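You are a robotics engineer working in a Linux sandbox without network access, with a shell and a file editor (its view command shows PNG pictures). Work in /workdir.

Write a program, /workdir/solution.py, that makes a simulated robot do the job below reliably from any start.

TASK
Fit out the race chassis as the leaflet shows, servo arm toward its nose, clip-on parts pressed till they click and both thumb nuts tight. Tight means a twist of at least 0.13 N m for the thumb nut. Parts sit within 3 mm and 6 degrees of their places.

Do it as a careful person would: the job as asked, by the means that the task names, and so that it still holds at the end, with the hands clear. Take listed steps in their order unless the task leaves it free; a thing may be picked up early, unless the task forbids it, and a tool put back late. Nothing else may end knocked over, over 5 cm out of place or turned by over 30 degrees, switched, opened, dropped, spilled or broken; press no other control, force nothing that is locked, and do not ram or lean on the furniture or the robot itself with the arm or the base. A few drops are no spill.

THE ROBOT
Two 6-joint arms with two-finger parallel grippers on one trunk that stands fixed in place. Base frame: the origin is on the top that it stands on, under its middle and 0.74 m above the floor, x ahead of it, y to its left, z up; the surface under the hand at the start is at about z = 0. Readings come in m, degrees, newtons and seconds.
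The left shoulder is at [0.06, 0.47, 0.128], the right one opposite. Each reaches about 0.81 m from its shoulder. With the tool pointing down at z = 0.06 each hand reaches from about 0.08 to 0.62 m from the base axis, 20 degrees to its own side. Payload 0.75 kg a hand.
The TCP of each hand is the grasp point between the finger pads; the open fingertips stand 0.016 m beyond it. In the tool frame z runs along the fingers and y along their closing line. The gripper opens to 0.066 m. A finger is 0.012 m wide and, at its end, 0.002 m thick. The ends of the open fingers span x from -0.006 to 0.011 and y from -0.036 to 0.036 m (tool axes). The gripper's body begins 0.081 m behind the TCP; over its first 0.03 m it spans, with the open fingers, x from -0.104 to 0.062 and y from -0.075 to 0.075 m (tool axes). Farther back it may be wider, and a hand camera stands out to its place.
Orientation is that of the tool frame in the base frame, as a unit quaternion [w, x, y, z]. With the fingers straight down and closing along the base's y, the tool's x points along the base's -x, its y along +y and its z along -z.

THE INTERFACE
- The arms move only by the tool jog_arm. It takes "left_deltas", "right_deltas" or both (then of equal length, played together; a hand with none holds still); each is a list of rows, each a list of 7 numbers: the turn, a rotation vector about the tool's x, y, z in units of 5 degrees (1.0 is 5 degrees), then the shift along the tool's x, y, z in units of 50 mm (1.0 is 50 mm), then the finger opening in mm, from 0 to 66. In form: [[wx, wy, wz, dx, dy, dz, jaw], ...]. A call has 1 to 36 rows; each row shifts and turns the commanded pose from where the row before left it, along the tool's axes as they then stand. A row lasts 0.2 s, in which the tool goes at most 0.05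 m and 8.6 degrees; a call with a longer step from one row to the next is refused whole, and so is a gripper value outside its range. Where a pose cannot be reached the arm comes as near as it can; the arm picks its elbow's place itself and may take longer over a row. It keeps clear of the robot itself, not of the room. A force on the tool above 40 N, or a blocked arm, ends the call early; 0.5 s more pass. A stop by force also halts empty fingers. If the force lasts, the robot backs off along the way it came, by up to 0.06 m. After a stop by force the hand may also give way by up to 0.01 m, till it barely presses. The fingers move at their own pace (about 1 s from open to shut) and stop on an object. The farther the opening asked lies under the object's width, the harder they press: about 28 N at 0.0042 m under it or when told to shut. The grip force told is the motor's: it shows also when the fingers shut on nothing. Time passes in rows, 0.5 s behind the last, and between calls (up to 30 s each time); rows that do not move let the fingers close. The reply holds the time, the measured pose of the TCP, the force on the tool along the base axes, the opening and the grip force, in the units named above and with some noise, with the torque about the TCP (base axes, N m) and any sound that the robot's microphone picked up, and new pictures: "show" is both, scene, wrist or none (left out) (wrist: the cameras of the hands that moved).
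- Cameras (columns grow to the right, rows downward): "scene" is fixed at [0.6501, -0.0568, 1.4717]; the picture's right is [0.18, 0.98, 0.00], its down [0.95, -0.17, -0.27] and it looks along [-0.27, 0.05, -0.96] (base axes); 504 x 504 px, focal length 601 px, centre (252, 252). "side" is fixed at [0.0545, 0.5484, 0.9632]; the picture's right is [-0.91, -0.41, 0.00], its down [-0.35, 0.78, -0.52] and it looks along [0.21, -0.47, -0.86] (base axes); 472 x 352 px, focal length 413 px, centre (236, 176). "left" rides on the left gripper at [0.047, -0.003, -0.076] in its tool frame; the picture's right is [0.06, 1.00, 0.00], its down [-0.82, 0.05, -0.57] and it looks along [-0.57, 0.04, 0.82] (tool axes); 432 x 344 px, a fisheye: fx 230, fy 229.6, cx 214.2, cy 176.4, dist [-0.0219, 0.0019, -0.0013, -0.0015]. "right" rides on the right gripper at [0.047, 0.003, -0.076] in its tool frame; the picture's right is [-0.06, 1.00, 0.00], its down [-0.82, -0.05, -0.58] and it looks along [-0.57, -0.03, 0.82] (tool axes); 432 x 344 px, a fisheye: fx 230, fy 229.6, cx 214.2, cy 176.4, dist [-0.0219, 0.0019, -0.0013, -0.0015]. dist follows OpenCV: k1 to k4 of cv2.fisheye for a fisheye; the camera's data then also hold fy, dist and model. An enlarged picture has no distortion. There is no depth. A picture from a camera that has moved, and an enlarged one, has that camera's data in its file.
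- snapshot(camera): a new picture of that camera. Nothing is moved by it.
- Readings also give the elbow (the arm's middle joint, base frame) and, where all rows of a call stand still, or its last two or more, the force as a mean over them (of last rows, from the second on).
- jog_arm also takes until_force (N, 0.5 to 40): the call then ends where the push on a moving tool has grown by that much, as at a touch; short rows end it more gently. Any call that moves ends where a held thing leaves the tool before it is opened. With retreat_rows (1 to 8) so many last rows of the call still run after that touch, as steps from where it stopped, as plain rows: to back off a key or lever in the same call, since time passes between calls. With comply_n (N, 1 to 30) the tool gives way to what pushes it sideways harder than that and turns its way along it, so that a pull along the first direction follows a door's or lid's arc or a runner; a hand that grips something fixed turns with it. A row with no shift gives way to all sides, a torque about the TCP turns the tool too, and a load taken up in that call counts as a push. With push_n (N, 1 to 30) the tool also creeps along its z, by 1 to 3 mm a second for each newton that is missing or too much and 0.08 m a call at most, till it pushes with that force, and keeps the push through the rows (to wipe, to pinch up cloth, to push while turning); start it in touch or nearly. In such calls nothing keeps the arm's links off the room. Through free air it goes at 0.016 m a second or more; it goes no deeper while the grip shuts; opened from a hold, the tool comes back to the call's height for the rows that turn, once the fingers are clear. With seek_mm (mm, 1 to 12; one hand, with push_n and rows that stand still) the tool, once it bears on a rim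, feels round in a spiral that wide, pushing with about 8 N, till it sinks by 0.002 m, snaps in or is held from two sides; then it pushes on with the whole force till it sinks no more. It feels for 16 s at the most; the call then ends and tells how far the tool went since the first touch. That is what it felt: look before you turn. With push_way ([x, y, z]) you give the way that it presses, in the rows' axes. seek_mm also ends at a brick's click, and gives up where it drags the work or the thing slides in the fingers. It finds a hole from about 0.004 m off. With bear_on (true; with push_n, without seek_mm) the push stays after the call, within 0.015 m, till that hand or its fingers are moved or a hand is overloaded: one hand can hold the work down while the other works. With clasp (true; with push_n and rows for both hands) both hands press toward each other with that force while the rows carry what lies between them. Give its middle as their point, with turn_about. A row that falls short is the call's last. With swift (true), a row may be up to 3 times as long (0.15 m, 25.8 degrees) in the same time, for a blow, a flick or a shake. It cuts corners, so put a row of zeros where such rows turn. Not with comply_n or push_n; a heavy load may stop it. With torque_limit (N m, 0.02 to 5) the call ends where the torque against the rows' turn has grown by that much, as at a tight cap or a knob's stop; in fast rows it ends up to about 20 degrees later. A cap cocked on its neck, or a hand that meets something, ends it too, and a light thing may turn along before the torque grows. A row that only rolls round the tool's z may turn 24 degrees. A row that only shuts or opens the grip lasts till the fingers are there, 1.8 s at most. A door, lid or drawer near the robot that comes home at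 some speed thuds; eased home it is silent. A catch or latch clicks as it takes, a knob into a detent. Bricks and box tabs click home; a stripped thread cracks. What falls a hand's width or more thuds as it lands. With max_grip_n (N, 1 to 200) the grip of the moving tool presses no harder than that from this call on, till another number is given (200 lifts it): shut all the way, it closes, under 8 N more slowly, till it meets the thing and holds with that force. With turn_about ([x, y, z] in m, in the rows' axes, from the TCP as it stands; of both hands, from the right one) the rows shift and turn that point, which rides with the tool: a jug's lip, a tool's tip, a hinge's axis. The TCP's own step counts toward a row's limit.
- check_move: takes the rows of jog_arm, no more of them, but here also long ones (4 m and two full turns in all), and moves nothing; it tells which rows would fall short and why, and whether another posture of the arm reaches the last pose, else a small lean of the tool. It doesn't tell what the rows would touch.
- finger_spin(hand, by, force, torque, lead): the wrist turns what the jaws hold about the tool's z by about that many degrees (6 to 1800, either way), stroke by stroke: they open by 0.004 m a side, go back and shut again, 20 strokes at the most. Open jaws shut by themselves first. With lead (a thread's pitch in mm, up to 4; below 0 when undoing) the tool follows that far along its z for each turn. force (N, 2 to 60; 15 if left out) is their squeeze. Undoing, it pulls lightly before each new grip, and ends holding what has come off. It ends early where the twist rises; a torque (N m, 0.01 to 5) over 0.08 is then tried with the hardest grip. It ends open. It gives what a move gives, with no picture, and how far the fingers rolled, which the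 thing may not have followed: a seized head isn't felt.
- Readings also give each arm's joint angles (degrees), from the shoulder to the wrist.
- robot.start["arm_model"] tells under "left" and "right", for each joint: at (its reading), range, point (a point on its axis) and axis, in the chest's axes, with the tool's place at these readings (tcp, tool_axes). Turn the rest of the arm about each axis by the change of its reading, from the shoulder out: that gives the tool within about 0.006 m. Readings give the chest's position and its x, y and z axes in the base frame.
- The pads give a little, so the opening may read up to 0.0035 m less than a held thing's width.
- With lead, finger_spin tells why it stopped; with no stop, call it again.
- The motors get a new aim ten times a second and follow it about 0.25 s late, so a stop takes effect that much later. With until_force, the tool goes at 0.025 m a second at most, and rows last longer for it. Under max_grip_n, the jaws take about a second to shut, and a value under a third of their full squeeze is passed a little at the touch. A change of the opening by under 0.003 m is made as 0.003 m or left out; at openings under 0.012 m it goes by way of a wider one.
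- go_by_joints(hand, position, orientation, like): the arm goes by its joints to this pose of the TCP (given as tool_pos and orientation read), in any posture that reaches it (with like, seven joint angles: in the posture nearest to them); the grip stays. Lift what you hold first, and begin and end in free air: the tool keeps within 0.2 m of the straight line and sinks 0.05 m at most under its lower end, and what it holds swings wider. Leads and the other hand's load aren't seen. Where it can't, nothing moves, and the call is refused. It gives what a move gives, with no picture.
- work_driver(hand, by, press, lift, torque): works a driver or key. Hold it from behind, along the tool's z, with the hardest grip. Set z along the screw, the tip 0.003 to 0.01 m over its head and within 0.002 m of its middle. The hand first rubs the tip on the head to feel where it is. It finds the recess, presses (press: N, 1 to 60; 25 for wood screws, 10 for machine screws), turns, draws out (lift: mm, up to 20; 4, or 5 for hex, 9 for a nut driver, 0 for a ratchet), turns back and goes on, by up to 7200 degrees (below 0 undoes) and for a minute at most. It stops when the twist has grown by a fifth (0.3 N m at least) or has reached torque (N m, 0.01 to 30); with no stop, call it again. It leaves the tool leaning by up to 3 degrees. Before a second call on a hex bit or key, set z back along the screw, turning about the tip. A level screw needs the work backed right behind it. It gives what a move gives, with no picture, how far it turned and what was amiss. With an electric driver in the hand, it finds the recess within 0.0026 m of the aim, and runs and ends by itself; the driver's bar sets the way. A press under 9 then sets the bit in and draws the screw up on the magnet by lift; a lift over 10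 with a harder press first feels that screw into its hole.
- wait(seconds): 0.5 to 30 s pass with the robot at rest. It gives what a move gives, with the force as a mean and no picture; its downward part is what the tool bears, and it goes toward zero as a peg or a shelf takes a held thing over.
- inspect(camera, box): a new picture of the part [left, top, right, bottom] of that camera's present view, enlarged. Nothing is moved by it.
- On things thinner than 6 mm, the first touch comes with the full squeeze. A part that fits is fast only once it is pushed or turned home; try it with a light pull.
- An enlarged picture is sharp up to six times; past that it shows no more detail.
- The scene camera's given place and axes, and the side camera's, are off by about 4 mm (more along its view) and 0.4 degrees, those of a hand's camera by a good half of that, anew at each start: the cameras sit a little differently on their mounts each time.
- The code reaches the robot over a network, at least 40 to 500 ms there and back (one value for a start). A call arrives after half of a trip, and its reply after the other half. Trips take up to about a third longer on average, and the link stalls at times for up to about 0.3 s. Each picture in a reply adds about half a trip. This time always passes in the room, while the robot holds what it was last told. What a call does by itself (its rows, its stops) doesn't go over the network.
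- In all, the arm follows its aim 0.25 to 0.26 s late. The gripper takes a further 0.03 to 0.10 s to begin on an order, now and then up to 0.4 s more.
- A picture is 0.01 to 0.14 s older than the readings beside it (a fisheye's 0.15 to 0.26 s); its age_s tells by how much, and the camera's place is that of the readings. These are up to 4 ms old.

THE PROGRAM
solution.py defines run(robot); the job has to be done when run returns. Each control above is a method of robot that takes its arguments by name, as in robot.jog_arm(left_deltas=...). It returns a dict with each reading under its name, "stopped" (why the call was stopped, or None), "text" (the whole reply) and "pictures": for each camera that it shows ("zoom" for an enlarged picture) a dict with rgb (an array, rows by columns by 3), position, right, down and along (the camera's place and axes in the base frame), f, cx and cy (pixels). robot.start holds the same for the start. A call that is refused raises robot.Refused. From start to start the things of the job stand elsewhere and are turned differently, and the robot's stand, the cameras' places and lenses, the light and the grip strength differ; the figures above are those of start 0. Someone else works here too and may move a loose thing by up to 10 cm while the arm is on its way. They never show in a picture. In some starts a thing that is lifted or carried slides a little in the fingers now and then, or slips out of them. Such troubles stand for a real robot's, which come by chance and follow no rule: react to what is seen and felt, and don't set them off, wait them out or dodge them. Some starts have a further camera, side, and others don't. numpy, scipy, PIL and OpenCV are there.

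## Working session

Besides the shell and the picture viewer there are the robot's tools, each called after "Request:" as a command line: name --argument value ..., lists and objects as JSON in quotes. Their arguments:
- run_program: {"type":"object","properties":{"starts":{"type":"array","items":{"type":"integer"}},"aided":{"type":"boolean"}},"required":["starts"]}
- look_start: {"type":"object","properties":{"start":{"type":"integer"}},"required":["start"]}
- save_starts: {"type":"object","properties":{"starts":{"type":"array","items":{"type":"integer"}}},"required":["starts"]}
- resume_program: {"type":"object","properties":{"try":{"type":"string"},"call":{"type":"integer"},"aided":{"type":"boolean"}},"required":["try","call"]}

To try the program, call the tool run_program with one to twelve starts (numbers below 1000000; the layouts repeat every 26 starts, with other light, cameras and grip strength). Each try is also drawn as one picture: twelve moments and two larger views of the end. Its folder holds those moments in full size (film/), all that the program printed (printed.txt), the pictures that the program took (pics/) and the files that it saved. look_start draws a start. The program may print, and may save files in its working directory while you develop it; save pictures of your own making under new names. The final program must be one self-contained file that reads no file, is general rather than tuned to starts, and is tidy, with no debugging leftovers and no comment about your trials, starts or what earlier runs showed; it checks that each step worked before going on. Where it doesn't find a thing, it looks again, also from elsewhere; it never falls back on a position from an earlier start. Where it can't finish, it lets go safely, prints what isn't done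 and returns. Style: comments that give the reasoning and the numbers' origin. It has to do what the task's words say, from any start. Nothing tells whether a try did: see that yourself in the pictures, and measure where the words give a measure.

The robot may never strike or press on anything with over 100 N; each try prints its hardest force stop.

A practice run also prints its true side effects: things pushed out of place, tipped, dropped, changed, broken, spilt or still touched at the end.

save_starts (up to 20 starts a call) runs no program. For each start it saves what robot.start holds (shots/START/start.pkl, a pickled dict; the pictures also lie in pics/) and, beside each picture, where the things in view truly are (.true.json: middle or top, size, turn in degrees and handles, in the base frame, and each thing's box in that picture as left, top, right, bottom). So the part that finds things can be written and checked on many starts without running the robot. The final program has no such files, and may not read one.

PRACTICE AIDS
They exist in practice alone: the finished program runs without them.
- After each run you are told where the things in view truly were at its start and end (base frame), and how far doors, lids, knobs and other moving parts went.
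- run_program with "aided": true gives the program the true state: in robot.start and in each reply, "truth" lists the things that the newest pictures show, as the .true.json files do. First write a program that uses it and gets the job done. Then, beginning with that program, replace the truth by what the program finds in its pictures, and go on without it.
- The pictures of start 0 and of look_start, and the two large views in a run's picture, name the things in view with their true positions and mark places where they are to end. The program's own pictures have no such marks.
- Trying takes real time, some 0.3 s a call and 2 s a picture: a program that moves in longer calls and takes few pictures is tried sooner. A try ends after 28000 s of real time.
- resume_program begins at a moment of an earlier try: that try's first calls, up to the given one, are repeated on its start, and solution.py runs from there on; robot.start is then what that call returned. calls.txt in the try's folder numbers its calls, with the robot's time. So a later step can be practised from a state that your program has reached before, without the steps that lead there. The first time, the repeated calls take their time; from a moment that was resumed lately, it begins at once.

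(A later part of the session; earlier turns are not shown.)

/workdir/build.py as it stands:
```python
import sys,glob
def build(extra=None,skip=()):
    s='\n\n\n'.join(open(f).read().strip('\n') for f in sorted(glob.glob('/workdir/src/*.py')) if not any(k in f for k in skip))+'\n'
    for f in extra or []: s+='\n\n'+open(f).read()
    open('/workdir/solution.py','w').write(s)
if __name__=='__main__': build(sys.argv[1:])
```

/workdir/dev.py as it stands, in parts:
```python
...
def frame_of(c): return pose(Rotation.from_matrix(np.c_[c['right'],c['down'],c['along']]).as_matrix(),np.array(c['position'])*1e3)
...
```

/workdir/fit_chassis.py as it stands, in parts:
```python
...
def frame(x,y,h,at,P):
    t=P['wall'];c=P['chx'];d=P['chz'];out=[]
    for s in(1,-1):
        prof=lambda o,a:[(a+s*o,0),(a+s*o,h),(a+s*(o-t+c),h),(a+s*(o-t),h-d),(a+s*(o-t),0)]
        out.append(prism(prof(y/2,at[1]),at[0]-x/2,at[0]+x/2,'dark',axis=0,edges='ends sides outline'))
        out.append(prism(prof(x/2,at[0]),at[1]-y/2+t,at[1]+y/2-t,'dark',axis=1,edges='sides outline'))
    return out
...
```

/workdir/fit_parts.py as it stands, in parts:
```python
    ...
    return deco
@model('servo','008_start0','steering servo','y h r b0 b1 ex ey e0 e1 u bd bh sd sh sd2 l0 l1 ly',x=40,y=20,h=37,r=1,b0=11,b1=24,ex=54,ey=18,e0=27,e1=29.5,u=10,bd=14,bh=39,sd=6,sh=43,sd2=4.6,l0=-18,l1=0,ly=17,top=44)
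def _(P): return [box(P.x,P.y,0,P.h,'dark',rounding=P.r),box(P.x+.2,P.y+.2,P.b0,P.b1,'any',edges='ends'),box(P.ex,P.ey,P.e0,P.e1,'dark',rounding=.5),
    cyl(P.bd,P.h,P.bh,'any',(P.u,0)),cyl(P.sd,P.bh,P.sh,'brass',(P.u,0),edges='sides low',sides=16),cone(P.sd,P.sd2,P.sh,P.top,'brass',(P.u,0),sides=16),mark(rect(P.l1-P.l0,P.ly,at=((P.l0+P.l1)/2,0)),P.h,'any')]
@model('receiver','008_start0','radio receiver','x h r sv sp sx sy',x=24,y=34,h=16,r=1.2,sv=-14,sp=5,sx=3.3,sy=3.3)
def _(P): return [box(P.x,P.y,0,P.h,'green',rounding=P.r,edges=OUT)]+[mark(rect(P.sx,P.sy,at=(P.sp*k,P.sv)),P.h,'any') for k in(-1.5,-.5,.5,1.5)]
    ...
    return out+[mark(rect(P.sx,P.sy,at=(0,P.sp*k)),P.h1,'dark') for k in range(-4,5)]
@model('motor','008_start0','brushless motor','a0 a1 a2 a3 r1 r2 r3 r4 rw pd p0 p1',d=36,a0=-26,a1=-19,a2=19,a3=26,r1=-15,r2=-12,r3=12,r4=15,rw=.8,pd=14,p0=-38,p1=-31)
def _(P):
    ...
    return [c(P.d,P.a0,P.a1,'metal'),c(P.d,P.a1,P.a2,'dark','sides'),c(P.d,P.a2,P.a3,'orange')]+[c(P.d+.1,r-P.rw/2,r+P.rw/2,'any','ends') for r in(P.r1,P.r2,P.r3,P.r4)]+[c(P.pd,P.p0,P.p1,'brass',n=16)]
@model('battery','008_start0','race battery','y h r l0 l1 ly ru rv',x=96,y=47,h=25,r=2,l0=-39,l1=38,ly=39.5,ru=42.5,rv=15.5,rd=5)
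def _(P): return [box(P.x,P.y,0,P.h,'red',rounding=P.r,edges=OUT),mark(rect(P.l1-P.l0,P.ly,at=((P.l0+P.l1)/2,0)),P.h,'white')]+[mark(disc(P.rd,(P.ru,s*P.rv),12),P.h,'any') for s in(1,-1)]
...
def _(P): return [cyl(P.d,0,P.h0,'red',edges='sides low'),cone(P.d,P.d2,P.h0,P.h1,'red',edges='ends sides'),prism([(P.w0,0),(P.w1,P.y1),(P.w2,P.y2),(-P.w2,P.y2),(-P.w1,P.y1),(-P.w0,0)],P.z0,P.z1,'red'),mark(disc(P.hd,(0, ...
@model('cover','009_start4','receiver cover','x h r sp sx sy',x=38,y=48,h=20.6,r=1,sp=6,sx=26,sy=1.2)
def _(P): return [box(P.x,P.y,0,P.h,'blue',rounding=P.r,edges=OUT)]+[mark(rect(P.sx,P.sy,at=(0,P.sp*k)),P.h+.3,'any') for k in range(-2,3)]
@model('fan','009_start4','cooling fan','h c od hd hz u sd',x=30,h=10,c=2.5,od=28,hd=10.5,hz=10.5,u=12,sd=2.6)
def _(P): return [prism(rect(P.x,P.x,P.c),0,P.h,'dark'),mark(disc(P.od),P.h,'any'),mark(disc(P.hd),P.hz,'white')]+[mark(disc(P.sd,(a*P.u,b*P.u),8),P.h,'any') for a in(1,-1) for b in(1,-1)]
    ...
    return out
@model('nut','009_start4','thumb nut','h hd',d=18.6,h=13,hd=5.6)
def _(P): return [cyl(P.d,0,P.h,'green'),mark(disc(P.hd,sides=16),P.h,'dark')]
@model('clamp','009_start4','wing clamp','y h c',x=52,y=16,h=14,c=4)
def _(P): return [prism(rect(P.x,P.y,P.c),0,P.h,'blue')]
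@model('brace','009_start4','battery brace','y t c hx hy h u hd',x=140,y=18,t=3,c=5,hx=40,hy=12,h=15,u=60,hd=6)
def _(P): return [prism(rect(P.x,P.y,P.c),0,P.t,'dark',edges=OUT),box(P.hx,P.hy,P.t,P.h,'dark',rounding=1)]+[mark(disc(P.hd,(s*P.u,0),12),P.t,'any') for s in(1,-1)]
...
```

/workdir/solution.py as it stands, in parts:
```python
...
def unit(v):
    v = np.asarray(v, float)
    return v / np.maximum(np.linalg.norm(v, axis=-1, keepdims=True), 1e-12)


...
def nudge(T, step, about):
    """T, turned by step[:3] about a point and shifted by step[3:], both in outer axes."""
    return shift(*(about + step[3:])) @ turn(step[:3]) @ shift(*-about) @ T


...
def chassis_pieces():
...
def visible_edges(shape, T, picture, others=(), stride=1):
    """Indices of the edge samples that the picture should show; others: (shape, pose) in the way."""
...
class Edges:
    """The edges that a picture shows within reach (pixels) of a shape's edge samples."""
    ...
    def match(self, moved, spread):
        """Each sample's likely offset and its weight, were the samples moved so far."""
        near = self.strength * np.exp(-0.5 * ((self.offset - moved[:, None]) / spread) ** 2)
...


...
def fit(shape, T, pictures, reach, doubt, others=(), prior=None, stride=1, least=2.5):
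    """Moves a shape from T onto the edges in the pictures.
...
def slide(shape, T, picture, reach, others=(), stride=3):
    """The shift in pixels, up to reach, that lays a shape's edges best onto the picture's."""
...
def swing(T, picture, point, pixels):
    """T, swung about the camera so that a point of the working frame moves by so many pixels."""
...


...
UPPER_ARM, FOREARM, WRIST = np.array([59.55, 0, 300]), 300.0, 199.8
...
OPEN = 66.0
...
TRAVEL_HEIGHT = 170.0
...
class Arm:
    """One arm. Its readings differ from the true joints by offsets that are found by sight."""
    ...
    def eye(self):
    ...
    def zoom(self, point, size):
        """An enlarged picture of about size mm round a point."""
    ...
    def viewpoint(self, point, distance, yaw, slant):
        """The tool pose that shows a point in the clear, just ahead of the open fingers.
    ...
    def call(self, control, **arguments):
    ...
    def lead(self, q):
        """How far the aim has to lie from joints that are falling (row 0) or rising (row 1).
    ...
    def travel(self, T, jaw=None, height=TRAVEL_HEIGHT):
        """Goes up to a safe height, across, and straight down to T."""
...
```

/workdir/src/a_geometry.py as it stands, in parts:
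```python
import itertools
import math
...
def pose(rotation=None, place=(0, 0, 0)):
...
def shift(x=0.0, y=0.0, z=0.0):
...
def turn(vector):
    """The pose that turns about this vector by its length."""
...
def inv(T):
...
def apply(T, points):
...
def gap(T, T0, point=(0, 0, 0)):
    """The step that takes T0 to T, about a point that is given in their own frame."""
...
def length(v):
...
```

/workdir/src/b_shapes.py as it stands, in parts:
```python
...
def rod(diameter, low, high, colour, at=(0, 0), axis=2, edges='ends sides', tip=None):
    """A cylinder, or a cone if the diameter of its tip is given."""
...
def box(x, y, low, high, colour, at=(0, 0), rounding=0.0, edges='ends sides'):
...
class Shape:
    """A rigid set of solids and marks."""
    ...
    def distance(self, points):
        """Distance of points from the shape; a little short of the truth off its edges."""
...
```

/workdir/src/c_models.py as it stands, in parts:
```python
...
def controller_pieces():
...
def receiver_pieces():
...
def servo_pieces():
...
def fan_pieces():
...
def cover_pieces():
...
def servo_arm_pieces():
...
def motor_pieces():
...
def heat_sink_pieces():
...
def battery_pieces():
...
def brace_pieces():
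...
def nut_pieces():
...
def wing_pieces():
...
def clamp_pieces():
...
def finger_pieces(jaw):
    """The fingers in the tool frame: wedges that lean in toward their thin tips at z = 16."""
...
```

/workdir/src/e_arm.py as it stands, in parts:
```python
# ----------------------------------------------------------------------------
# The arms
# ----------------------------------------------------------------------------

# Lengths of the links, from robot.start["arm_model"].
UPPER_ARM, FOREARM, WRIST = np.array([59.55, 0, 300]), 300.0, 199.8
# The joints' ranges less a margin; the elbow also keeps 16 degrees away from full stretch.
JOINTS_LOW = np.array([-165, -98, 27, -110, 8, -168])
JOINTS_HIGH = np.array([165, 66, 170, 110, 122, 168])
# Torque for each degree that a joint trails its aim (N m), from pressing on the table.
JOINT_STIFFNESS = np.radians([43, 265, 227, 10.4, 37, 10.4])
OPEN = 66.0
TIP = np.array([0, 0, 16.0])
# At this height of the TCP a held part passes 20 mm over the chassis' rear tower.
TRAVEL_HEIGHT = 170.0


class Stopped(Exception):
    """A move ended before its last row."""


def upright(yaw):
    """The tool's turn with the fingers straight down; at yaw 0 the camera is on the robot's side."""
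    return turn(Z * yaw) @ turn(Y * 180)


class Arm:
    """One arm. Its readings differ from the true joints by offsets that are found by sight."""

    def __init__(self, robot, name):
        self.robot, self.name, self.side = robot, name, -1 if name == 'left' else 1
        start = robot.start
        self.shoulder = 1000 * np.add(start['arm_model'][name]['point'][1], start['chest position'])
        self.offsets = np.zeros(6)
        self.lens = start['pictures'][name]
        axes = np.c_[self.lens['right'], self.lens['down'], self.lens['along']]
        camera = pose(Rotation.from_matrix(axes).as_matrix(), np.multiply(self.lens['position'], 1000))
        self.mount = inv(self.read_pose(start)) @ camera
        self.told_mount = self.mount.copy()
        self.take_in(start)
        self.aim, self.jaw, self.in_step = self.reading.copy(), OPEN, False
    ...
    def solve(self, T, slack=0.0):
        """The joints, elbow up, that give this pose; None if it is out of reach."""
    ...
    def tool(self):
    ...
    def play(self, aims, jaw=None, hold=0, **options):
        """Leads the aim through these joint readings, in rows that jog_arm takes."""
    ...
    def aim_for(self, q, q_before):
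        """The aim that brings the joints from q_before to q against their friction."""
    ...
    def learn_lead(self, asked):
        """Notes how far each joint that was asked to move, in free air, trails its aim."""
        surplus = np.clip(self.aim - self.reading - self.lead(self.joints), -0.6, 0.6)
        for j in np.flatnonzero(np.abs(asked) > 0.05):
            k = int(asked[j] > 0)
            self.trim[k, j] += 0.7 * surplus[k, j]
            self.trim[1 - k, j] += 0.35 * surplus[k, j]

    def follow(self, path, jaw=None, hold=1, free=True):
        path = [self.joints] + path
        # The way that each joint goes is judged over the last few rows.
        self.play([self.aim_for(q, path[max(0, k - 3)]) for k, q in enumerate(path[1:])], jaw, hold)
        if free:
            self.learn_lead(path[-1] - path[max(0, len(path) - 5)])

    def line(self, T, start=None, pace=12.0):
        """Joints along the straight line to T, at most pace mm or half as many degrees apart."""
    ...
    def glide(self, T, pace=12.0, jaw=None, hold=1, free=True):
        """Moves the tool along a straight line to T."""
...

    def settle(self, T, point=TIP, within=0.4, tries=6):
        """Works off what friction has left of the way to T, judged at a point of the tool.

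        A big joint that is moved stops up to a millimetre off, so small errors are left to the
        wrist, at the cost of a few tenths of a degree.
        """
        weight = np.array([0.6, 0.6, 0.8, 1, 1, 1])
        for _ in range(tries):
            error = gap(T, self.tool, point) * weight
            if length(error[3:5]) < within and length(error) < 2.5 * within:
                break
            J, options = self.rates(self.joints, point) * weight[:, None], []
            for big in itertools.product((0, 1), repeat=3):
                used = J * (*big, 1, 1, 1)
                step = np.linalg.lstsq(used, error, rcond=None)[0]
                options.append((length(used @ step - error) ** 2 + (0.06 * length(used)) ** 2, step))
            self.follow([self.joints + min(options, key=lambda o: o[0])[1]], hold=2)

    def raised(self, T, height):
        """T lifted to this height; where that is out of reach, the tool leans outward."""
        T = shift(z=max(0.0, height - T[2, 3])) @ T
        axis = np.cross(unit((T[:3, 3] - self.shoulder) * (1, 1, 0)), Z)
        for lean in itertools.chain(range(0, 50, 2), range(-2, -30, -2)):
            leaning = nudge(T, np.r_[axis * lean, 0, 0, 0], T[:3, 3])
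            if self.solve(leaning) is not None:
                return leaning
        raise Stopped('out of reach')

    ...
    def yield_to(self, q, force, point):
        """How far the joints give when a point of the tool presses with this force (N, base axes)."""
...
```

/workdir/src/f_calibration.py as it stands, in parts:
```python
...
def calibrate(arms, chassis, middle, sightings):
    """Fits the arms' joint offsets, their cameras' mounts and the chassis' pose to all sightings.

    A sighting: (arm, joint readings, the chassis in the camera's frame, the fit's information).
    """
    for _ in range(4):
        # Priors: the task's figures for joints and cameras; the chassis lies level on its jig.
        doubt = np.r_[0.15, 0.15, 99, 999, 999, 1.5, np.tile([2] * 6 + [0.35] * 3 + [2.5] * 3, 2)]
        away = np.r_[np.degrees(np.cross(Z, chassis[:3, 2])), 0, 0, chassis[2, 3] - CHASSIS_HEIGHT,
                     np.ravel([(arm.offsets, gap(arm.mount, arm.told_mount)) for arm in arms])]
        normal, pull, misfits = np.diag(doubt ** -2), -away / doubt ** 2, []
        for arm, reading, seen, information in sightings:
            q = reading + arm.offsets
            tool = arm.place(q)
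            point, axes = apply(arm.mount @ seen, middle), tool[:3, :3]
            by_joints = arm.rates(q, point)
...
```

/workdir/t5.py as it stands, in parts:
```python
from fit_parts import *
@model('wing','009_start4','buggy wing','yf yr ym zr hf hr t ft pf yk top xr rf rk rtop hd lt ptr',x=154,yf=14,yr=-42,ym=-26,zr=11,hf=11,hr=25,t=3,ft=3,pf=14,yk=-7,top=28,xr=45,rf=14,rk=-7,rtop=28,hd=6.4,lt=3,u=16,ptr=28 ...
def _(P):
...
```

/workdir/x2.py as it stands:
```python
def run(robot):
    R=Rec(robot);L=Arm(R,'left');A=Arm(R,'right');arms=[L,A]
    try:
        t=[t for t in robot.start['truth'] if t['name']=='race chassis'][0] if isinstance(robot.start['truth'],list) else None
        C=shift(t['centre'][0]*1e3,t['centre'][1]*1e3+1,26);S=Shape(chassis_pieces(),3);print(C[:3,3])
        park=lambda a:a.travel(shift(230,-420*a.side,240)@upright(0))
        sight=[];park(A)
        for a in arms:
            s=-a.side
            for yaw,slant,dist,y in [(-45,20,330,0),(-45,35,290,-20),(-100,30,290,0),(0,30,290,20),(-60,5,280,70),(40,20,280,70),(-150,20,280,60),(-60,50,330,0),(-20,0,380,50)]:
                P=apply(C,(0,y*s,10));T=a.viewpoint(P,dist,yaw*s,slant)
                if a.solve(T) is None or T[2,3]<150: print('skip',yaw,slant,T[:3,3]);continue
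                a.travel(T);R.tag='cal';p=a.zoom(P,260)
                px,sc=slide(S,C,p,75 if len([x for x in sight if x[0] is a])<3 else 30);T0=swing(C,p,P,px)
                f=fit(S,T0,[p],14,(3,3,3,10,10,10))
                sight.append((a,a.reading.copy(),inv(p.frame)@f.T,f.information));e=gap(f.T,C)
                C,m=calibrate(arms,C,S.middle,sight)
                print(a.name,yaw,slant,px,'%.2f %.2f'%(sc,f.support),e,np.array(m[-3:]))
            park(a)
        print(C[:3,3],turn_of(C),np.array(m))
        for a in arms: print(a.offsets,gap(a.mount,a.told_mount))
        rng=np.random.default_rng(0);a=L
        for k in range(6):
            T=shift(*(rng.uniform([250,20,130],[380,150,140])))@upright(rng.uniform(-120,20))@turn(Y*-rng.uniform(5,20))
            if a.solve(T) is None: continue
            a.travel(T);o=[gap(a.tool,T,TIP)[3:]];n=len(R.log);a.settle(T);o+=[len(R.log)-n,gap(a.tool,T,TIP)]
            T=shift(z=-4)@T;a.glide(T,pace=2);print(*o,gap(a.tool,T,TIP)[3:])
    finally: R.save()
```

```bash
cd /workdir; python - <<'E'
s=open('src/e_arm.py').read()
a=s.index("    def settle(");b=s.index("    def raised(")
s=s[:a]+'''    def settle(self, T, point=TIP, within=0.5, tries=8):
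        """Works off what friction has left of the way to T, judged at a point of the tool."""
        for _ in range(tries):
            error = gap(T, self.tool, point)
            if length(error[3:5]) < within and abs(error[5]) < 2.5 * within and length(error[:3]) < 0.7:
                break
            self.glide(T)

'''+s[b:]
s=s.replace('''            self.trim[k, j] += 0.7 * surplus[k, j]
            self.trim[1 - k, j] += 0.35 * surplus[k, j]''','''            self.trim[k, j] += 0.4 * surplus[k, j]
            self.trim[1 - k, j] += 0.15 * surplus[k, j]''')
s=s.replace('''        self.play([self.aim_for(q, path[max(0, k - 3)]) for k, q in enumerate(path[1:])], jaw, hold)
''','''        aims = [self.aim_for(q, path[max(0, k - 3)]) for k, q in enumerate(path[1:])]
        # The robot may leave out steps of under half a degree; a brief roll makes it take them.
        self.play(aims[:-1] + [aims[-1] + (0, 0, 0, 0, 0, 1.2), aims[-1]], jaw, hold)
''')
s+='''
    def press(self, T, force, point, pace=3.0):
        """Moves on to T, and there builds up a downward force at a point of the tool.

        The aims allow for each joint's give, so that the push has no sideways part.
        """
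        path = [self.joints] + self.line(T, pace=pace)
        aims = [self.aim_for(q, path[0]) for q in path[1:]]
        aims[-1] = self.aim_for(path[-1], self.solve(shift(z=4) @ T, slack=10))
        give, steps = self.yield_to(path[-1], -Z * force, point), math.ceil(force / 4)
        self.play(aims + [aims[-1] + give * (k + 1) / steps for k in range(steps)], hold=1)

    def set_jaw(self, jaw):
        self.play([self.aim], jaw, hold=2)
'''
open('src/e_arm.py','w').write(s)
s=open('src/f_calibration.py').read()
s=s.replace("np.tile([2] * 6 + [0.35] * 3 + [2.5] * 3, 2)]","\n                      np.tile([1, 1, 1, 2, 2, 4] + [0.3] * 3 + [2.5] * 3, 2)]").replace("1.5, \n","1.5,\n")
open('src/f_calibration.py','w').write(s)
open('src/g_parts.py','w').write('''# ----------------------------------------------------------------------------
# The parts, their seats, and the ways to hold them
# ----------------------------------------------------------------------------

def grips(headings, width, heights, at=(0, 0)):
    """Places for the fingertips, best first. At heading 0 the fingers close along the part's y."""
    return [(np.array([*at, z]), heading + flip, width, 0.4 * rank)
            for heading in headings for flip in (0, 180) for rank, z in enumerate(heights)]


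class Part:
    """turns: how often it fits its seat in a full turn; entry: the height at which it is clear."""

    def __init__(self, name, pieces, seat, turns, entry, holds, clips=False):
        self.name, self.shape, self.entry, self.clips = name, Shape(pieces), entry, clips
        self.seats = [shift(*seat) @ turn(Z * 360 * k / turns) for k in range(turns)]
        self.T, self.seat = None, None
        leans = [(*hold, lean) for hold in holds for lean in range(-150, 151, 5)]
        self.grasps = np.array([shift(*tip) @ upright(heading) @ turn(Y * lean) @ shift(*-TIP)
                                for tip, heading, _, _, lean in leans])
        self.widths, self.ranks, self.leans = np.array([hold[2:] for hold in leans]).T


def kit():
    """The parts in the leaflet's order."""
    round_grips = range(0, 180, 15)
    return [
        Part('speed controller', controller_pieces(), (29, 68, 0), 2, 6,
             grips([0], 40, [9, 13]) + grips([90], 37, [9, 13])),
        Part('receiver', receiver_pieces(), (-29, 68, 0), 1, 6,
             grips([0], 34, [8.5]) + grips([90], 24, [8.5])),
        Part('servo', servo_pieces(), (0, 112, 0), 1, 12, grips([0], 20, [18, 24, 29])),
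        Part('fan', fan_pieces(), (29, 68, 18.6), 4, 3, grips([0, 90], 30, [5, 6.5]), clips=True),
        Part('cover', cover_pieces(), (-29, 68, 0), 2, 17,
             grips([0], 47.7, [8, 12]) + grips([90], 37.7, [8, 12]), clips=True),
        Part('servo arm', servo_arm_pieces(), (10, 112, 39.2), 1, 5,
             grips([90, 75, 105, 60, 120, 45, 135], 16, [3.5, 6]), clips=True),
        Part('motor', motor_pieces(), (0, -61.85, 0), 1, 12, grips([0], 36, [14.5, 17])),
        Part('heat sink', heat_sink_pieces(), (0, -61.85, 17), 2, 19,
             grips([0], 44, [16, 22]), clips=True),
        Part('battery', battery_pieces(), (0, 0, 0), 1, 8, grips([0], 47, [13, 16, 18.5])),
        Part('brace', brace_pieces(), (0, 0, 24.8), 2, 15.5, grips([0], 13.5, [5.5, 8])),
        Part('nut', nut_pieces(), (-60, 0, 28.2), 1, 12, grips(round_grips, 18.6, [4, 6])),
        Part('nut', nut_pieces(), (60, 0, 28.2), 1, 12, grips(round_grips, 18.6, [4, 6])),
        Part('wing', wing_pieces(), (0, -175.8, 58.6), 1, 12, grips([0], 2.6, [15], (0, -39.3))),
        Part('clamp', clamp_pieces(), (0, -175.8, 60.8), 2, 10, grips([90], 52, [4, 7]), clips=True),
    ]


@functools.cache
def hand_points(jaw):
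    """Points on the fingers and on the gripper's body (the task's figures), in the tool frame."""
    points = []
    for finger in finger_pieces(jaw):
        low, high = finger.corners[:4], finger.corners[4:]
        for t in np.linspace(0, 1, 9 if low[0, 2] > 0 else 3):
            corners = low + t * (high - low)
            points += [corners, (corners + np.roll(corners, 1, 0)) / 2]
    points.append([(x, y, z) for x in (-104, -60, -20, 20, 62) for y in (-75, -38, 0, 38, 75)
                   for z in (-81, -111)])
    points.append([(x, y, -64) for x in (35, 62) for y in (-15, 15)])
    return np.concatenate(points)


def clearance(points, things):
    """The least distance of points from things: pairs of shape and pose."""
    least = 99.0
    for shape, T in things:
        local = apply(inv(T), points)
        local = local[np.linalg.norm(local - shape.middle, axis=1) < shape.radius + 10]
        if len(local):
            least = min(least, shape.distance(local).min())
    return least
''')
s=open('src/a_geometry.py').read().replace('import itertools','import functools\nimport itertools')
open('src/a_geometry.py','w').write(s)
E
python - <<'E'
import os;os.chdir('/workdir')
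from dev import *
st=pickle.load(open('shots/4/start.pkl','rb'))
for s in (0,4,10,13):
  st=pickle.load(open(f'shots/{s}/start.pkl','rb'));print(s,list(st['pictures']),st['chest position'],st['arm_model']['left']['point'][:3])
st=pickle.load(open('shots/0/start.pkl','rb'))
def ray(c,u):
    F=frame_of(c);return F[:3,3],F[:3,:3]@np.r_[(np.array(u)-(c['cx'],c['cy']))/c['f'],1]
def tri(u,v):
    (o1,d1),(o2,d2)=ray(st['pictures']['scene'],u),ray(st['pictures']['side'],v);t=np.linalg.lstsq(np.c_[d1,-d2],o2-o1,rcond=None)[0];return o1+t[0]*d1,o2+t[1]*d2
o,d=ray(st['pictures']['side'],(344,205))
for z in(0,30,60): print(o+d*(z-o[2])/d[2])
for v in[(22,125),(132,14),(172,78),(66,196)]:
    o,d=ray(st['pictures']['side'],v);print([o+d*(z-o[2])/d[2] for z in (0,200)])
print(tri((170,482),(132,14)),tri((362,452),(22,125)),tri((172,378),(172,78)),tri((342,366),(66,196)))
E
```

```text
0 ['scene', 'right', 'left', 'side'] [-0.0001, -0.0001, 0.1281] [[0.06, 0.47, -0.048], [0.06, 0.47, 0.0], [0.06, 0.47, 0.0]]
4 ['scene', 'right', 'left', 'side'] [-0.0, -0.0001, 0.128] [[0.06, 0.47, -0.048], [0.06, 0.47, 0.0], [0.06, 0.47, 0.0]]
10 ['scene', 'right', 'left', 'side'] [0.0001, -0.0001, 0.128] [[0.06, 0.47, -0.048], [0.06, 0.47, 0.0], [0.06, 0.47, 0.0]]
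13 ['scene', 'right', 'left', 'side'] [0.0, -0.0001, 0.1279] [[0.06, 0.47, -0.048], [0.06, 0.47, 0.0], [0.06, 0.47, 0.0]]
[ -1.37 -17.75   0.  ]
[ 0.37 -0.12 30.  ]
[ 2.11 17.51 60.  ]
[array([939.78, 114.32,   0.  ]), array([755.96, 204.45, 200.  ])]
[array([ 908.45, -448.74,    0.  ]), array([ 731.14, -241.69,  200.  ])]
[array([ 627.54, -232.58,    0.  ]), array([508.55, -70.42, 200.  ])]
[array([678.21, 257.38,   0.  ]), array([548.7 , 317.81, 200.  ])]
(array([ 731.98, -236.88,  202.  ]), array([ 729.2 , -239.44,  202.18])) (array([748.04, 155.39, 169.25]), array([776.42, 194.42, 177.74])) (array([ 522.9 , -215.92,   96.96]), array([ 576.45, -162.95,   85.87])) (array([563.3 , 171.59,  56.64]), array([633.15, 278.41,  69.6 ]))
```

```bash
cd /workdir; cat > src/h_planning.py <<'E'
# ----------------------------------------------------------------------------
# Planning: which hand takes a part, how, and whether it has to be set down on the way
# ----------------------------------------------------------------------------

# The table is free between the camera's pole and the jig, and both hands reach it there.
STAGING_SPOTS = [(125, 0), (125, -90), (125, 90)]
POLE = (Shape([rod(110, 0, 45, 'any', edges=''), box(60, 60, 0, 900, 'any', edges='')]), pose())
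TABLE = (Shape([box(2000, 2000, -50, 0, 'any', edges='')]), pose())
BACK_OFF = 38.0


class Station:
    """A pose of a part, with the things round it, at which a hand takes or leaves it."""

    def __init__(self, part, T, things, play, rise=0.0):
        """play: the fingers' openings beyond the part's width that will do, best first."""
        self.part, self.T, self.things, self.play, self.rise = part, T, things, play, rise
        self.tools, self.known = T @ part.grasps, {}
        self.tilts = np.degrees(np.arccos(np.clip(-self.tools[:, 2, 2], -1, 1)))

    def rough_costs(self, arm):
        wrists = self.tools[:, :3, 3] - WRIST * self.tools[:, :3, 2] - arm.shoulder
        near = (np.linalg.norm(wrists, axis=1) < 602) & (self.tilts < 56)
        return np.where(near, (self.tilts / (20 if self.rise else 30)) ** 2, np.inf)

    def judge(self, arm, tool, width):
        """The cost of a tool pose for its tight spots, and the opening to come or go with."""
        away = shift(z=self.rise) @ tool if self.rise else tool @ shift(z=-15)
        q = arm.solve(tool)
        if q is None or arm.solve(away, slack=2) is None:
            return np.inf, None
        options = []
        for rank, play in enumerate(self.play):
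            jaw = min(OPEN, width + play)
            room = clearance(apply(tool, hand_points(jaw)), self.things)
            options.append((rank + 0.3 * max(0.0, 4 - room) ** 2 if room > 0.6 else np.inf, jaw))
            if room > 3:
                break
        cost, jaw = min(options)
        return cost + (max(0.0, 40 - q[2]) / 10) ** 2 + (max(0.0, abs(q[5]) - 140) / 20) ** 2, jaw

    def cost(self, arm, k):
        if (arm, k) not in self.known:
            self.known[arm, k] = self.judge(arm, self.tools[k], self.part.widths[k])
        return self.known[arm, k][0]


class Move:
    def __init__(self, cost, arm=None, grasp=None, source=None, target=None):
        self.cost, self.arm, self.grasp, self.source, self.target = cost, arm, grasp, source, target


def best_move(arms, source, targets, limit=np.inf):
    """The cheapest way to carry a part from one station to any of the others in one grasp."""
    part, best = source.part, Move(limit)
    rough = np.array([[source.rough_costs(arm) + target.rough_costs(arm) + part.ranks
                       for target in targets] for arm in arms])
    for flat in np.argsort(rough, axis=None):
        a, t, k = np.unravel_index(flat, rough.shape)
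        cost = rough[a, t, k]
        if cost >= best.cost:
            break
        if part.fits_fingers(k):
            for station in (targets[t], source):
                cost += station.cost(arms[a], k) if cost < best.cost else 0
            if cost < best.cost:
                best = Move(cost, arms[a], k, source, targets[t])
    return best


def resting(part, attitude, spot):
    """The pose in which a part, turned thus, lies on the table with its middle over a spot."""
    low = apply(attitude, part.shape.corners)[:, 2].min()
    return shift(*(spot - apply(attitude, part.shape.middle)[:2]), -low) @ attitude
E
python - <<'E'
s=open('/workdir/src/g_parts.py').read()
s=s.replace('''        self.widths, self.ranks, self.leans = np.array([hold[2:] for hold in leans]).T
''','''        self.widths, self.ranks, self.leans = np.array([hold[2:] for hold in leans]).T
        self._fits = {}

    def fits_fingers(self, k):
        """Whether the hand meets the part with its fingertips alone in this grasp."""
        if k not in self._fits:
            points = apply(self.grasps[k], hand_points(self.widths[k] + 2))
            self._fits[k] = self.shape.distance(points).min() > 0.3
        return self._fits[k]
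''')
open('/workdir/src/g_parts.py','w').write(s)
s=open('/workdir/src/b_shapes.py').read()
open('/workdir/src/i_job.py','w').write('''# ----------------------------------------------------------------------------
# The job
# ----------------------------------------------------------------------------

class Trouble(Exception):
    """A step didn't work; the part has to be looked for and tried anew."""


@functools.cache
def fingers(jaw):
    return Shape(finger_pieces(jaw))


def fingers_of(arm):
    return fingers(round(arm.width)), arm.tool


class Job:
    def __init__(self, robot):
        self.arms = [Arm(robot, 'left'), Arm(robot, 'right')]
        self.frame, self.chassis = Shape(chassis_pieces(), 3), None
        self.parts, self.boards, self.active = kit(), [], None

    def note(self, *words):
        pass

    def things(self, but=None):
        return ([TABLE, POLE, (self.frame, self.chassis)] + self.boards
                + [(p.shape, self.place_of(p)) for p in self.parts
                   if p is not but and self.place_of(p) is not None])

    def place_of(self, part):
        return part.T if part.seat is None else self.chassis @ part.seat

    def near(self, part, T, radius=130):
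        """The things that may hide a part."""
        return [(shape, at) for shape, at in self.things(part)[2:]
                if length(apply(at, shape.middle) - apply(T, part.shape.middle)) < radius + shape.radius]

    def use(self, arm):
        """Only one arm at a time works in the middle."""
        if self.active not in (None, arm):
            self.park(self.active)
        self.active = arm
        return arm

    def park(self, arm):
        arm.travel(shift(210, -450 * arm.side, 250) @ upright(0), jaw=OPEN)

    # Seeing

    def calibrate(self):
        sightings = []
        for arm in self.arms:
            self.use(arm)
            own = -arm.side
            for yaw, slant, distance, y in [(-45, 35, 290, 0), (-100, 30, 290, 0), (0, 30, 290, 20),
                                            (40, 25, 280, 70), (-60, 50, 330, 0), (-150, 25, 280, 60),
                                            (-60, 15, 270, 80), (-20, 35, 380, 50)]:
                for inward in range(0, 161, 20):
                    point = apply(self.chassis, (-inward / 3, (y + inward) * own, 10))
                    T = arm.viewpoint(point, distance, yaw * own, slant)
                    if arm.solve(T) is not None:
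                        break
                else:
                    continue
                arm.travel(T)
                picture = arm.zoom(point, 260)
                known = sum(s[0] is arm for s in sightings)
                pixels, _ = slide(self.frame, self.chassis, picture, 75 if known < 3 else 30)
                seen = fit(self.frame, swing(self.chassis, picture, point, pixels), [picture], 14,
                           (3, 3, 3, 10, 10, 10))
                if seen.support > 0.5:
                    sightings.append((arm, arm.reading, inv(picture.frame) @ seen.T, seen.information))
                    self.chassis, misfits = calibrate(self.arms, self.chassis, self.frame.middle, sightings)
                self.note('cal', arm.name, seen.support, misfits[-1])

    def views(self, arm, point, distance, headings, slant=32):
        """Poses from which an arm can see a point, one for each heading that it can take."""
        things = self.things()
        for heading in headings:
            for off, more in itertools.product((0, 20, -20, 40, -40), (0, 12, -12, 24)):
                T = arm.viewpoint(point, distance, heading + off, slant + more)
                if arm.solve(T) is not None and clearance(apply(T, hand_points(OPEN)), things) > 9:
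                    yield T
                    break

    def measure(self, arm, part, guesses):
        """Takes two close pictures and keeps the best fit to them."""
        point = apply(guesses[0], part.shape.middle)
        bearing = math.degrees(math.atan2(*(point - arm.shoulder)[1::-1]))
        pictures = []
        for T in self.views(arm, point, 150 + part.shape.radius, (bearing - 45, bearing + 45)):
            arm.travel(T, jaw=OPEN, height=min(TRAVEL_HEIGHT, T[2, 3]) if pictures else TRAVEL_HEIGHT)
            pictures.append(arm.zoom(point, 2 * part.shape.radius + 40))
        fits = [fit(part.shape, T, pictures, 25, (12, 12, 12, 6, 6, 6), self.near(part, T)) for T in guesses]
        best = max(fits, key=lambda f: f.support)
        self.note('measure', part.name, [round(f.support, 2) for f in fits], gap(best.T, guesses[fits.index(best)], part.shape.middle))
        self.show(pictures, part, best.T)
        part.T = best.T

    def show(self, *a):
        pass

    def look_in_hand(self, arm, part, held, reach=22):
        """The part's pose in the tool's frame. The pads square it up and centre it."""
        picture = arm.zoom(apply(arm.tool @ held, part.shape.middle), 2 * part.shape.radius + 16)
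        picture.frame = arm.mount
        seen = fit(part.shape, held, [picture], reach, (1.5, 4, 1.5, 2, 1, 2), [(fingers_of(arm)[0], pose())])
        self.note('in hand', seen.support, gap(seen.T, held, part.shape.middle))
        self.show([picture], part, seen.T)
        return seen

    def look_at_chassis(self, arm, part, held):
        """Renews the chassis' pose, as this camera sees it from where it is now."""
        point = apply(self.chassis @ part.seats[0], (0, 0, 0))
        picture = arm.zoom(point + unit((arm.eye[:3, 3] - point) * (1, 1, 0)) * 15, 190)
        others = [fingers_of(arm)] + [(p.shape, self.place_of(p)) for p in self.parts if p.seat is not None]
        if held is not None:
            others.append((part.shape, arm.tool @ held))
        seen = fit(self.frame, self.chassis, [picture], 9, (0.25, 0.25, 0.5, 1.5, 1.5, 1), others)
        self.note('chassis', seen.support, seen.count, gap(seen.T, self.chassis, part.seats[0][:3, 3]))
        self.show([picture], self, seen.T, others)
        self.chassis = seen.T

    # Planning

    def plan(self, part):
        """The next move of a part toward its seat."""
        things = self.things(part)
        source = Station(part, part.T, things, (14, 7))
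        seats = [Station(part, self.chassis @ seat, things, (6, 4), part.entry + 6) for seat in part.seats]
        direct = best_move(self.arms, source, seats)
        best = Move(direct.cost - 4)
        for spot, yaw in itertools.product(STAGING_SPOTS[:1], range(0, 360 // len(seats), 30)):
            if best.cost < 1:
                break
            stage = Station(part, resting(part, turn(Z * yaw), spot), things, (14, 7))
            second = best_move(self.arms, stage, seats, best.cost)
            if second.arm:
                first = best_move(self.arms, source, [stage], best.cost - second.cost)
                if first.arm:
                    best = first
                    best.cost += second.cost
        move = best if best.arm else direct
        if not move.arm:
            raise Trouble('no way to take it')
        self.note('plan', part.name, move.arm.name, 'stage' if best.arm else 'seat', move.cost, 'lean', part.leans[move.grasp],
                  'tip', apply(part.grasps[move.grasp], TIP), 'w', part.widths[move.grasp], 'x', move.target.tools[move.grasp][:3, 0])
        return move

    # Handling

    def pick(self, part, move):
        arm, grasp, width = self.use(move.arm), part.grasps[move.grasp], part.widths[move.grasp]
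        jaw = move.source.known[arm, move.grasp][1]
        hover = part.T @ grasp @ shift(z=-BACK_OFF)
        arm.travel(arm.raised(hover, 0), jaw=OPEN)
        picture = arm.zoom(apply(part.T, part.shape.middle), 2 * part.shape.radius + 30)
        seen = fit(part.shape, part.T, [picture], 16, (1.5, 1.5, 1.5, 2, 2, 1), self.near(part, part.T) + [fingers_of(arm)])
        self.note('hover', seen.support, gap(seen.T, part.T, part.shape.middle))
        self.show([picture], part, seen.T)
        part.T = seen.T
        tool = part.T @ grasp
        depth = (apply(inv(tool), apply(part.T, part.shape.corners))[:, 2].min() - TIP[2])
        over = tool @ shift(z=max(depth - 3, -25))
        arm.glide(over, pace=8, jaw=jaw)
        arm.settle(over, within=1)
        arm.glide(tool @ shift(z=-1), pace=4)
        arm.settle(tool, tries=3)
        self.note('at grasp', gap(arm.tool, tool, TIP))
        before = arm.tool
        arm.set_jaw(0)
        self.note('width', arm.width, width, arm.reply[arm.name + '_grip_force'])
        if not width - 5 < arm.width < width + 2:
            arm.set_jaw(jaw)
            raise Trouble('the fingers missed it')
        # The pads square the part up; only its place along them and its lean stay as they were.
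        off = gap(inv(before) @ part.T, inv(grasp), apply(grasp, TIP))
        held = nudge(inv(grasp), off * (0, 1, 0, 1, 0, 1), TIP)
        arm.glide(arm.raised(arm.tool, arm.tool[2, 3] + 30), pace=6, free=False)
        part.T = None
        return self.look_in_hand(arm, part, held).T

    def set_down(self, arm, part, held, T, width):
        arm.travel(arm.raised(shift(z=15) @ T @ inv(held), 0))
        held = self.look_in_hand(arm, part, held, 14).T
        arm.glide(shift(z=3) @ T @ inv(held), pace=4)
        arm.press(T @ inv(held), 3, held[:3, 3])
        part.T = arm.tool @ held
        self.let_go(arm, width + 14)

    def let_go(self, arm, jaw):
        arm.play([arm.reading + arm.lead(arm.joints).mean(0)], hold=1)
        arm.set_jaw(jaw)
        arm.glide(arm.raised(arm.tool, arm.tool[2, 3] + 30), pace=6, free=False)

    def insert(self, arm, part, held, seat, width):
        def tool(height):
            return self.chassis @ seat @ shift(z=height) @ inv(held)

        arm.travel(arm.raised(tool(part.entry + 10), 0))
        for height in (part.entry + 5, part.entry + 1.5):
            held = self.look_in_hand(arm, part, held, 14).T
            self.look_at_chassis(arm, part, held)
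            arm.glide(tool(height), pace=3)
            arm.settle(tool(height), held[:3, 3])
            self.note('over seat', gap(arm.tool @ held, self.chassis @ seat))
        arm.heard = ''
        for force in (4, 12, 20, 28) if part.clips else (4, 10):
            arm.press(tool(0), force, held[:3, 3])
            self.note('pressed', force, gap(arm.tool @ held, self.chassis @ seat), np.array(arm.reply[arm.name + '_contact_force']), arm.heard)
        held = self.look_in_hand(arm, part, held, 14).T
        self.look_at_chassis(arm, part, held)
        self.note('seated', gap(arm.tool @ held, self.chassis @ seat))
        if part.name == 'nut':
            self.tighten(arm, part)
        self.let_go(arm, width + 6)
        part.seat = seat

    def fit_part(self, part):
        self.find(part)
        while part.seat is None:
            move = self.plan(part)
            held = self.pick(part, move)
            if move.target.rise:
                self.insert(move.arm, part, held, inv(self.planned) @ move.target.T, part.widths[move.grasp])
            else:
                self.set_down(move.arm, part, held, move.target.T, part.widths[move.grasp])
'''.replace("inv(self.planned) @ move.target.T","inv(self.chassis) @ move.target.T"))
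E
cat > rec.py <<'E'
import pickle,traceback,time
np.set_printoptions(precision=2,suppress=True,linewidth=200)
class Rec:
    def __init__(s,robot): s.r=robot;s.start=robot.start;s.Refused=robot.Refused;s.log=[('start',robot.start)];s.tag='';s.truth={}
    def __getattr__(s,n):
        def f(**k):
            r=getattr(s.r,n)(**k);s.log.append((n,s.tag,k,r));return r
        return f
    def save(s): pickle.dump(s.log,open('log.pkl','wb'))
def draw(p,shape,T,others,text,k=1.0):
    im=cv2.resize(p.rgb[...,::-1],None,fx=k,fy=k,interpolation=cv2.INTER_CUBIC)
    w=visible_edges(shape,T,p,others)
    if len(w):
        e=Edges(shape,T,p,w,2.5);_,wt=e.match(np.zeros(len(w)),0.8);wt=wt/e.share
        for u,g in zip(e.pixel,wt):
            cv2.circle(im,tuple(int(v) for v in np.round(((u+.5)*k-.5)*16)),12,(0,255,0) if g>.5 else (255,0,255),-1,cv2.LINE_AA,4)
    im=np.ascontiguousarray(im[::-1,::-1]);cv2.putText(im,text,(3,16),0,0.55,(0,0,255),2)
    return im
def _note(self,*w): print(f'[{len(self.R.log)-1}]',*[round(float(x),2) if isinstance(x,float) else x for x in w])
def _show(self,pictures,part,T,others=()):
    for i,p in enumerate(pictures):
        n=len(self.R.log)-len(pictures)+i
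        cv2.imwrite(f'v{n:04d}.jpg',draw(p,getattr(part,'shape',self.frame),T,others,f'{n} '+getattr(part,'name','chassis')))
Job.note=_note;Job.show=_show
E
cat > x4.py <<'E'
NAMES={'speed controller':'speed controller','receiver':'radio receiver','servo':'steering servo','fan':'cooling fan','cover':'receiver cover','servo arm':'servo arm','motor':'brushless motor','heat sink':'heat sink','battery':'race battery','brace':'battery brace','nut':'thumb nut','wing':'buggy wing','clamp':'wing clamp'}
def truth_pose(part,t,extra=90):
    return shift(*np.array(t['centre'])*1e3)@turn(Z*(t['yaw']+extra))@shift(*-part.shape.middle)
def _find(self,part):
    arm=self.use(self.arms[int(part.T[1,3]<self.chassis[1,3])])
    self.measure(arm,part,[truth_pose(part,part.truth,e) for e in ((0,90,180,270) if part.name=='servo arm' else (90,270))])
def _tighten(self,arm,part):
    for k in range(4):
        r=arm.call('finger_spin',hand=arm.name,by=720,force=20,torque=0.16,lead=1.5);print(r['text'])
        arm.aim=arm.reading.copy();arm.in_step=False
        self.note('spun',gap(arm.tool,self.chassis@part.seats[0]@upright(0),TIP))
        if k==0: break
Job.find=_find;Job.tighten=_tighten
def run(robot):
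    R=Rec(robot);J=Job(R);J.R=R;tr=list(robot.start['truth'])
    try:
        t=[t for t in tr if t['name']=='race chassis'][0];J.chassis=shift(t['centre'][0]*1e3,t['centre'][1]*1e3,26)
        for p in J.parts:
            p.truth=[t for t in tr if t['name']==NAMES[p.name]][0];tr.remove(p.truth);p.T=truth_pose(p,p.truth)
        J.boards=[(Shape([box(600,500,0,6,'any',edges='')]),shift(450,s*400+J.chassis[1,3])) for s in(1,-1)]
        J.active=J.arms[1];J.calibrate()
        print(J.chassis[:3,3],[(a.offsets,gap(a.mount,a.told_mount)) for a in J.arms])
        for p in J.parts[:6]:
            try: J.fit_part(p)
            except (Trouble,Stopped) as e: print('FAILED',p.name,repr(e));J.active.set_jaw(OPEN)
        J.park(J.active)
    finally: R.save()
E
python - <<'E'
import re
s=open('/workdir/src/b_shapes.py').read()
print('rows = np.array(rows).reshape(-1, 18)' in s)
E
python build.py rec.py x4.py; export OMP_NUM_THREADS=1 OPENBLAS_NUM_THREADS=1; cat > t11.py <<'E'
exec(open('/workdir/solution.py').read())
import json
st=pickle.load(open('runs/009_start4/log.pkl','rb'))[0][1]
class R: start=st;log=[0]
t0=time.time();J=Job(R);J.R=R;tr=list(st['truth']);print(time.time()-t0)
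t=[t for t in tr if t['name']=='race chassis'][0];J.chassis=shift(t['centre'][0]*1e3,t['centre'][1]*1e3,26)
for p in J.parts:
    p.truth=[t for t in tr if t['name']==NAMES[p.name]][0];tr.remove(p.truth);p.T=truth_pose(p,p.truth)
J.boards=[(Shape([box(600,500,0,6,'any',edges='')]),shift(450,s*400+J.chassis[1,3])) for s in(1,-1)]
for p in J.parts:
    t0=time.time()
    try: m=J.plan(p)
    except Trouble as e: print(p.name,e)
    print('   ',round(time.time()-t0,1));p.seat=p.seats[0]
E
python t11.py
```

```text
True
0.8664624691009521
[0] plan speed controller left seat 0.3 lean 0.0 tip [0. 0. 9.] w 37.0 x [ 0.  1. -0.]
    0.1
[0] plan receiver left seat 0.68 lean 0.0 tip [0.  0.  8.5] w 24.0 x [ 0.  1. -0.]
    0.1
[0] plan servo left seat 0.4 lean 0.0 tip [ 0.  0. 24.] w 20.0 x [-1.  0. -0.]
    0.0
[0] plan fan left seat 0.43 lean 0.0 tip [0.  0.  6.5] w 30.0 x [-1.  0. -0.]
    0.3
[0] plan cover left seat 0.0 lean 0.0 tip [0. 0. 8.] w 37.7 x [ 0.  1. -0.]
    0.0
[0] plan servo arm left seat 0.07 lean 0.0 tip [0.  0.  3.5] w 16.0 x [ 0.5   0.87 -0.  ]
    0.0
[0] plan motor right seat 1.46 lean 0.0 tip [ 0.   0.  14.5] w 36.0 x [-1.  0. -0.]
    0.1
[0] plan heat sink right seat 0.01 lean 0.0 tip [ 0.  0. 16.] w 44.0 x [-1.  0. -0.]
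    0.0
[0] plan battery right seat 4.5 lean 0.0 tip [ 0.   0.  18.5] w 47.0 x [ 1. -0. -0.]
    0.3
[0] plan brace right seat 0.0 lean 0.0 tip [0.  0.  5.5] w 13.5 x [ 1. -0. -0.]
    0.0
[0] plan nut left seat 0.0 lean 0.0 tip [0. 0. 4.] w 18.6 x [-0.87 -0.5  -0.  ]
    0.0
[0] plan nut left seat 0.14 lean -5.0 tip [0. 0. 4.] w 18.6 x [-0.86  0.5  -0.09]
    0.0
[0] plan wing right seat 0.0 lean 0.0 tip [  0.  -39.3  15. ] w 2.6 x [-1.  0. -0.]
    0.0
[0] plan clamp left stage 0.4 lean 0.0 tip [0. 0. 4.] w 52.0 x [ 0.  1. -0.]
    0.2
```

Request:
run_program --starts '[4]' --aided true

```text
start 4: the program ran to its end; ended at 528 s after 266 calls; force stops 1, the hardest at 40 N; side effects: none; picture: runs/017_start4/film.png
truly, at the start (base frame, m): steering servo middle [0.235, 0.271, 0.028], turned -174.0 degrees; radio receiver middle [0.205, 0.348, 0.014], turned 35.0 degrees; speed controller middle [0.351, 0.284, 0.017], turned 154.0 degrees; brushless motor middle [0.235, -0.371, 0.024], turned -90.0 degrees; race battery middle [0.213, -0.273, 0.019], turned -180.0 degrees; battery brace middle [0.443, -0.362, 0.014], turned -90.0 degrees; buggy wing middle [0.411, -0.288, 0.02], turned -90.0 degrees; servo arm middle [0.413, 0.255, 0.013], turned -78.0 degrees; receiver cover middle [0.274, 0.36, 0.017], turned -137.0 degrees; cooling fan middle [0.365, 0.372, 0.012], turned -44.0 degrees; heat sink middle [0.478, -0.418, 0.019], turned -128.0 degrees; thumb nut middle [0.469, 0.266, 0.013], turned -167.0 degrees; thumb nut middle [0.425, 0.316, 0.013], turned -85.0 degrees; wing clamp middle [0.427, 0.368, 0.013], turned -85.0 degrees; race chassis middle [0.325, -0.015, 0.052], turned -90.0 degrees; set-up jig middle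 [0.325, -0.004, 0.007], turned -90.0 degrees
truly, at the end (base frame, m): steering servo middle [0.325, 0.098, 0.05], turned -90.0 degrees; radio receiver middle [0.296, 0.054, 0.036], turned -90.0 degrees; speed controller middle [0.356, 0.054, 0.043], turned -90.0 degrees; brushless motor middle [0.235, -0.371, 0.024], turned -90.0 degrees; race battery middle [0.213, -0.273, 0.019], turned -180.0 degrees; battery brace middle [0.443, -0.362, 0.014], turned -90.0 degrees; buggy wing middle [0.411, -0.288, 0.02], turned -90.0 degrees; servo arm middle [0.333, 0.106, 0.074], turned -76.0 degrees; receiver cover middle [0.296, 0.054, 0.039], turned 90.0 degrees; cooling fan middle [0.353, 0.054, 0.056], turned -90.0 degrees; heat sink middle [0.478, -0.418, 0.019], turned -128.0 degrees; thumb nut middle [0.469, 0.266, 0.013], turned -167.0 degrees; thumb nut middle [0.425, 0.316, 0.013], turned -85.0 degrees; wing clamp middle [0.427, 0.368, 0.013], turned -85.0 degrees; sensor plug middle [0.234, 0.485, 0.006], turned 90.0 degrees; sensor plug middle [0.234, 0.527, 0.006], turned 90.0 degrees
mit at 40 N (the readings are from after the stop); the commanded pose is now the measured one')
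[199] measure cover [np.float64(0.81), np.float64(0.81)] [-0.09 -0.14 -0.13  2.93 -1.33 -1.76]
[199] plan cover left seat 0.0 lean 0.0 tip [0. 0. 8.] w 37.7 x [ 0.  1. -0.]
[203] hover 0.87 [ 0.75 -0.51  0.03  0.49 -0.   -0.7 ]
[206] at grasp [ 0.05  0.26 -0.28 -0.42  0.21 -0.55]
[207] width 36.7 37.7 32.9
[209] in hand 0.68 [ 0.28  0.86 -0.06  0.39 -0.48 -1.04]
[213] in hand 0.68 [ 0.08 -0.14 -0.03  0.06 -0.06 -0.03]
[214] chassis 0.66 587.25 [-0.1  -0.02  0.21 -0.39  0.64  0.17]
[217] over seat [ 0.06 -0.04 -0.16 -0.27  0.11 21.28]
[218] in hand 0.69 [-0.73 -1.28 -0.29 -0.73  0.02  0.99]
[219] chassis 0.66 600.39 [ 0.04 -0.03 -0.11 -0.29 -0.02 -1.1 ]
[220] over seat [-0.03  0.06 -0.03 -0.11 -0.12 19.18]
[221] pressed 4 [-0.28 -0.24 -0.08  0.53 -0.24  1.53] [ 4.9 -8.5 14.5] 
[222] pressed 12 [-0.25 -0.36 -0.04  0.35 -0.13  0.73] [ 3.4 -7.8 20.3] 
[223] pressed 20 [-0.18 -0.46  0.08  0.3   0.01  0.63] [ 2.9 -5.9 23.3] 
[224] pressed 28 [-0.27 -0.47  0.05  0.3   0.07  0.65] [ 0.9 -1.9 28. ] 
[225] in hand 0.65 [ 0.23  0.23  0.45  0.68  0.01 -1.34]
[226] chassis 0.65 625.47 [ 0.13 -0.01 -0.05  0.32  0.23  1.19]
[226] seated [-0.17 -0.23 -0.35 -0.05  0.55  0.8 ]
[235] measure servo arm [np.float64(0.1), np.float64(0.62), np.float64(0.07), np.float64(0.14)] [ 1.28  1.22  0.25  2.19 -2.99 -2.38]
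[235] plan servo arm left seat 0.42 lean 0.0 tip [0. 0. 6.] w 16.0 x [-0.5   0.87 -0.  ]
[239] hover 0.73 [-0.52 -1.02 -0.11 -0.37  0.23 -0.22]
[243] at grasp [-0.04  0.03  0.21 -0.37  0.33 -0.2 ]
[244] width 14.3 16.0 33.4
[246] in hand 0.39 [ 0.44 -0.45 -0.77  1.18 -0.63 -0.07]
[250] in hand 0.41 [ 0.16 -0.08 -0.04  0.1  -0.02 -0.19]
[251] chassis 0.69 231.5 [-0.05  0.05  0.09 -0.06 -0.25 -0.16]
[252] over seat [-0.09  0.07  0.16  0.38 -0.11  9.65]
[253] in hand 0.39 [ 0.35  0.07  0.09  0.05 -0.03 -0.07]
[254] chassis 0.66 221.5 [-0.03  0.03  0.08  0.06 -0.08 -0.02]
[255] over seat [ 0.25 -0.   -0.17  0.15  0.11  6.09]
[256] pressed 4 [-0.07 -0.   -0.11 -0.17 -0.09  0.7 ] [ 4.3 -5.5 15.1] 
[257] pressed 12 [-0.24  0.04 -0.05  0.01  0.05  0.09] [ 4.6 -4.9 18.6] 
[258] pressed 20 [-0.29  0.08  0.15 -0.11  0.13 -0.22] [ 6.5 -7.6 26.6] 
[259] pressed 28 [-0.02  0.31  0.25 -1.18  1.66 -5.63] [ 4.5 -4.8 25.8] 
[260] in hand 0.14 [-0.16 -0.39 -0.15 -0.35 -0.95  0.24]
[261] chassis 0.6 235.48 [-0.   -0.01  0.05 -0.13  0.13 -0.23]
[261] seated [-0.29 -0.02  0.35 -1.65  0.73 -5.62]
```

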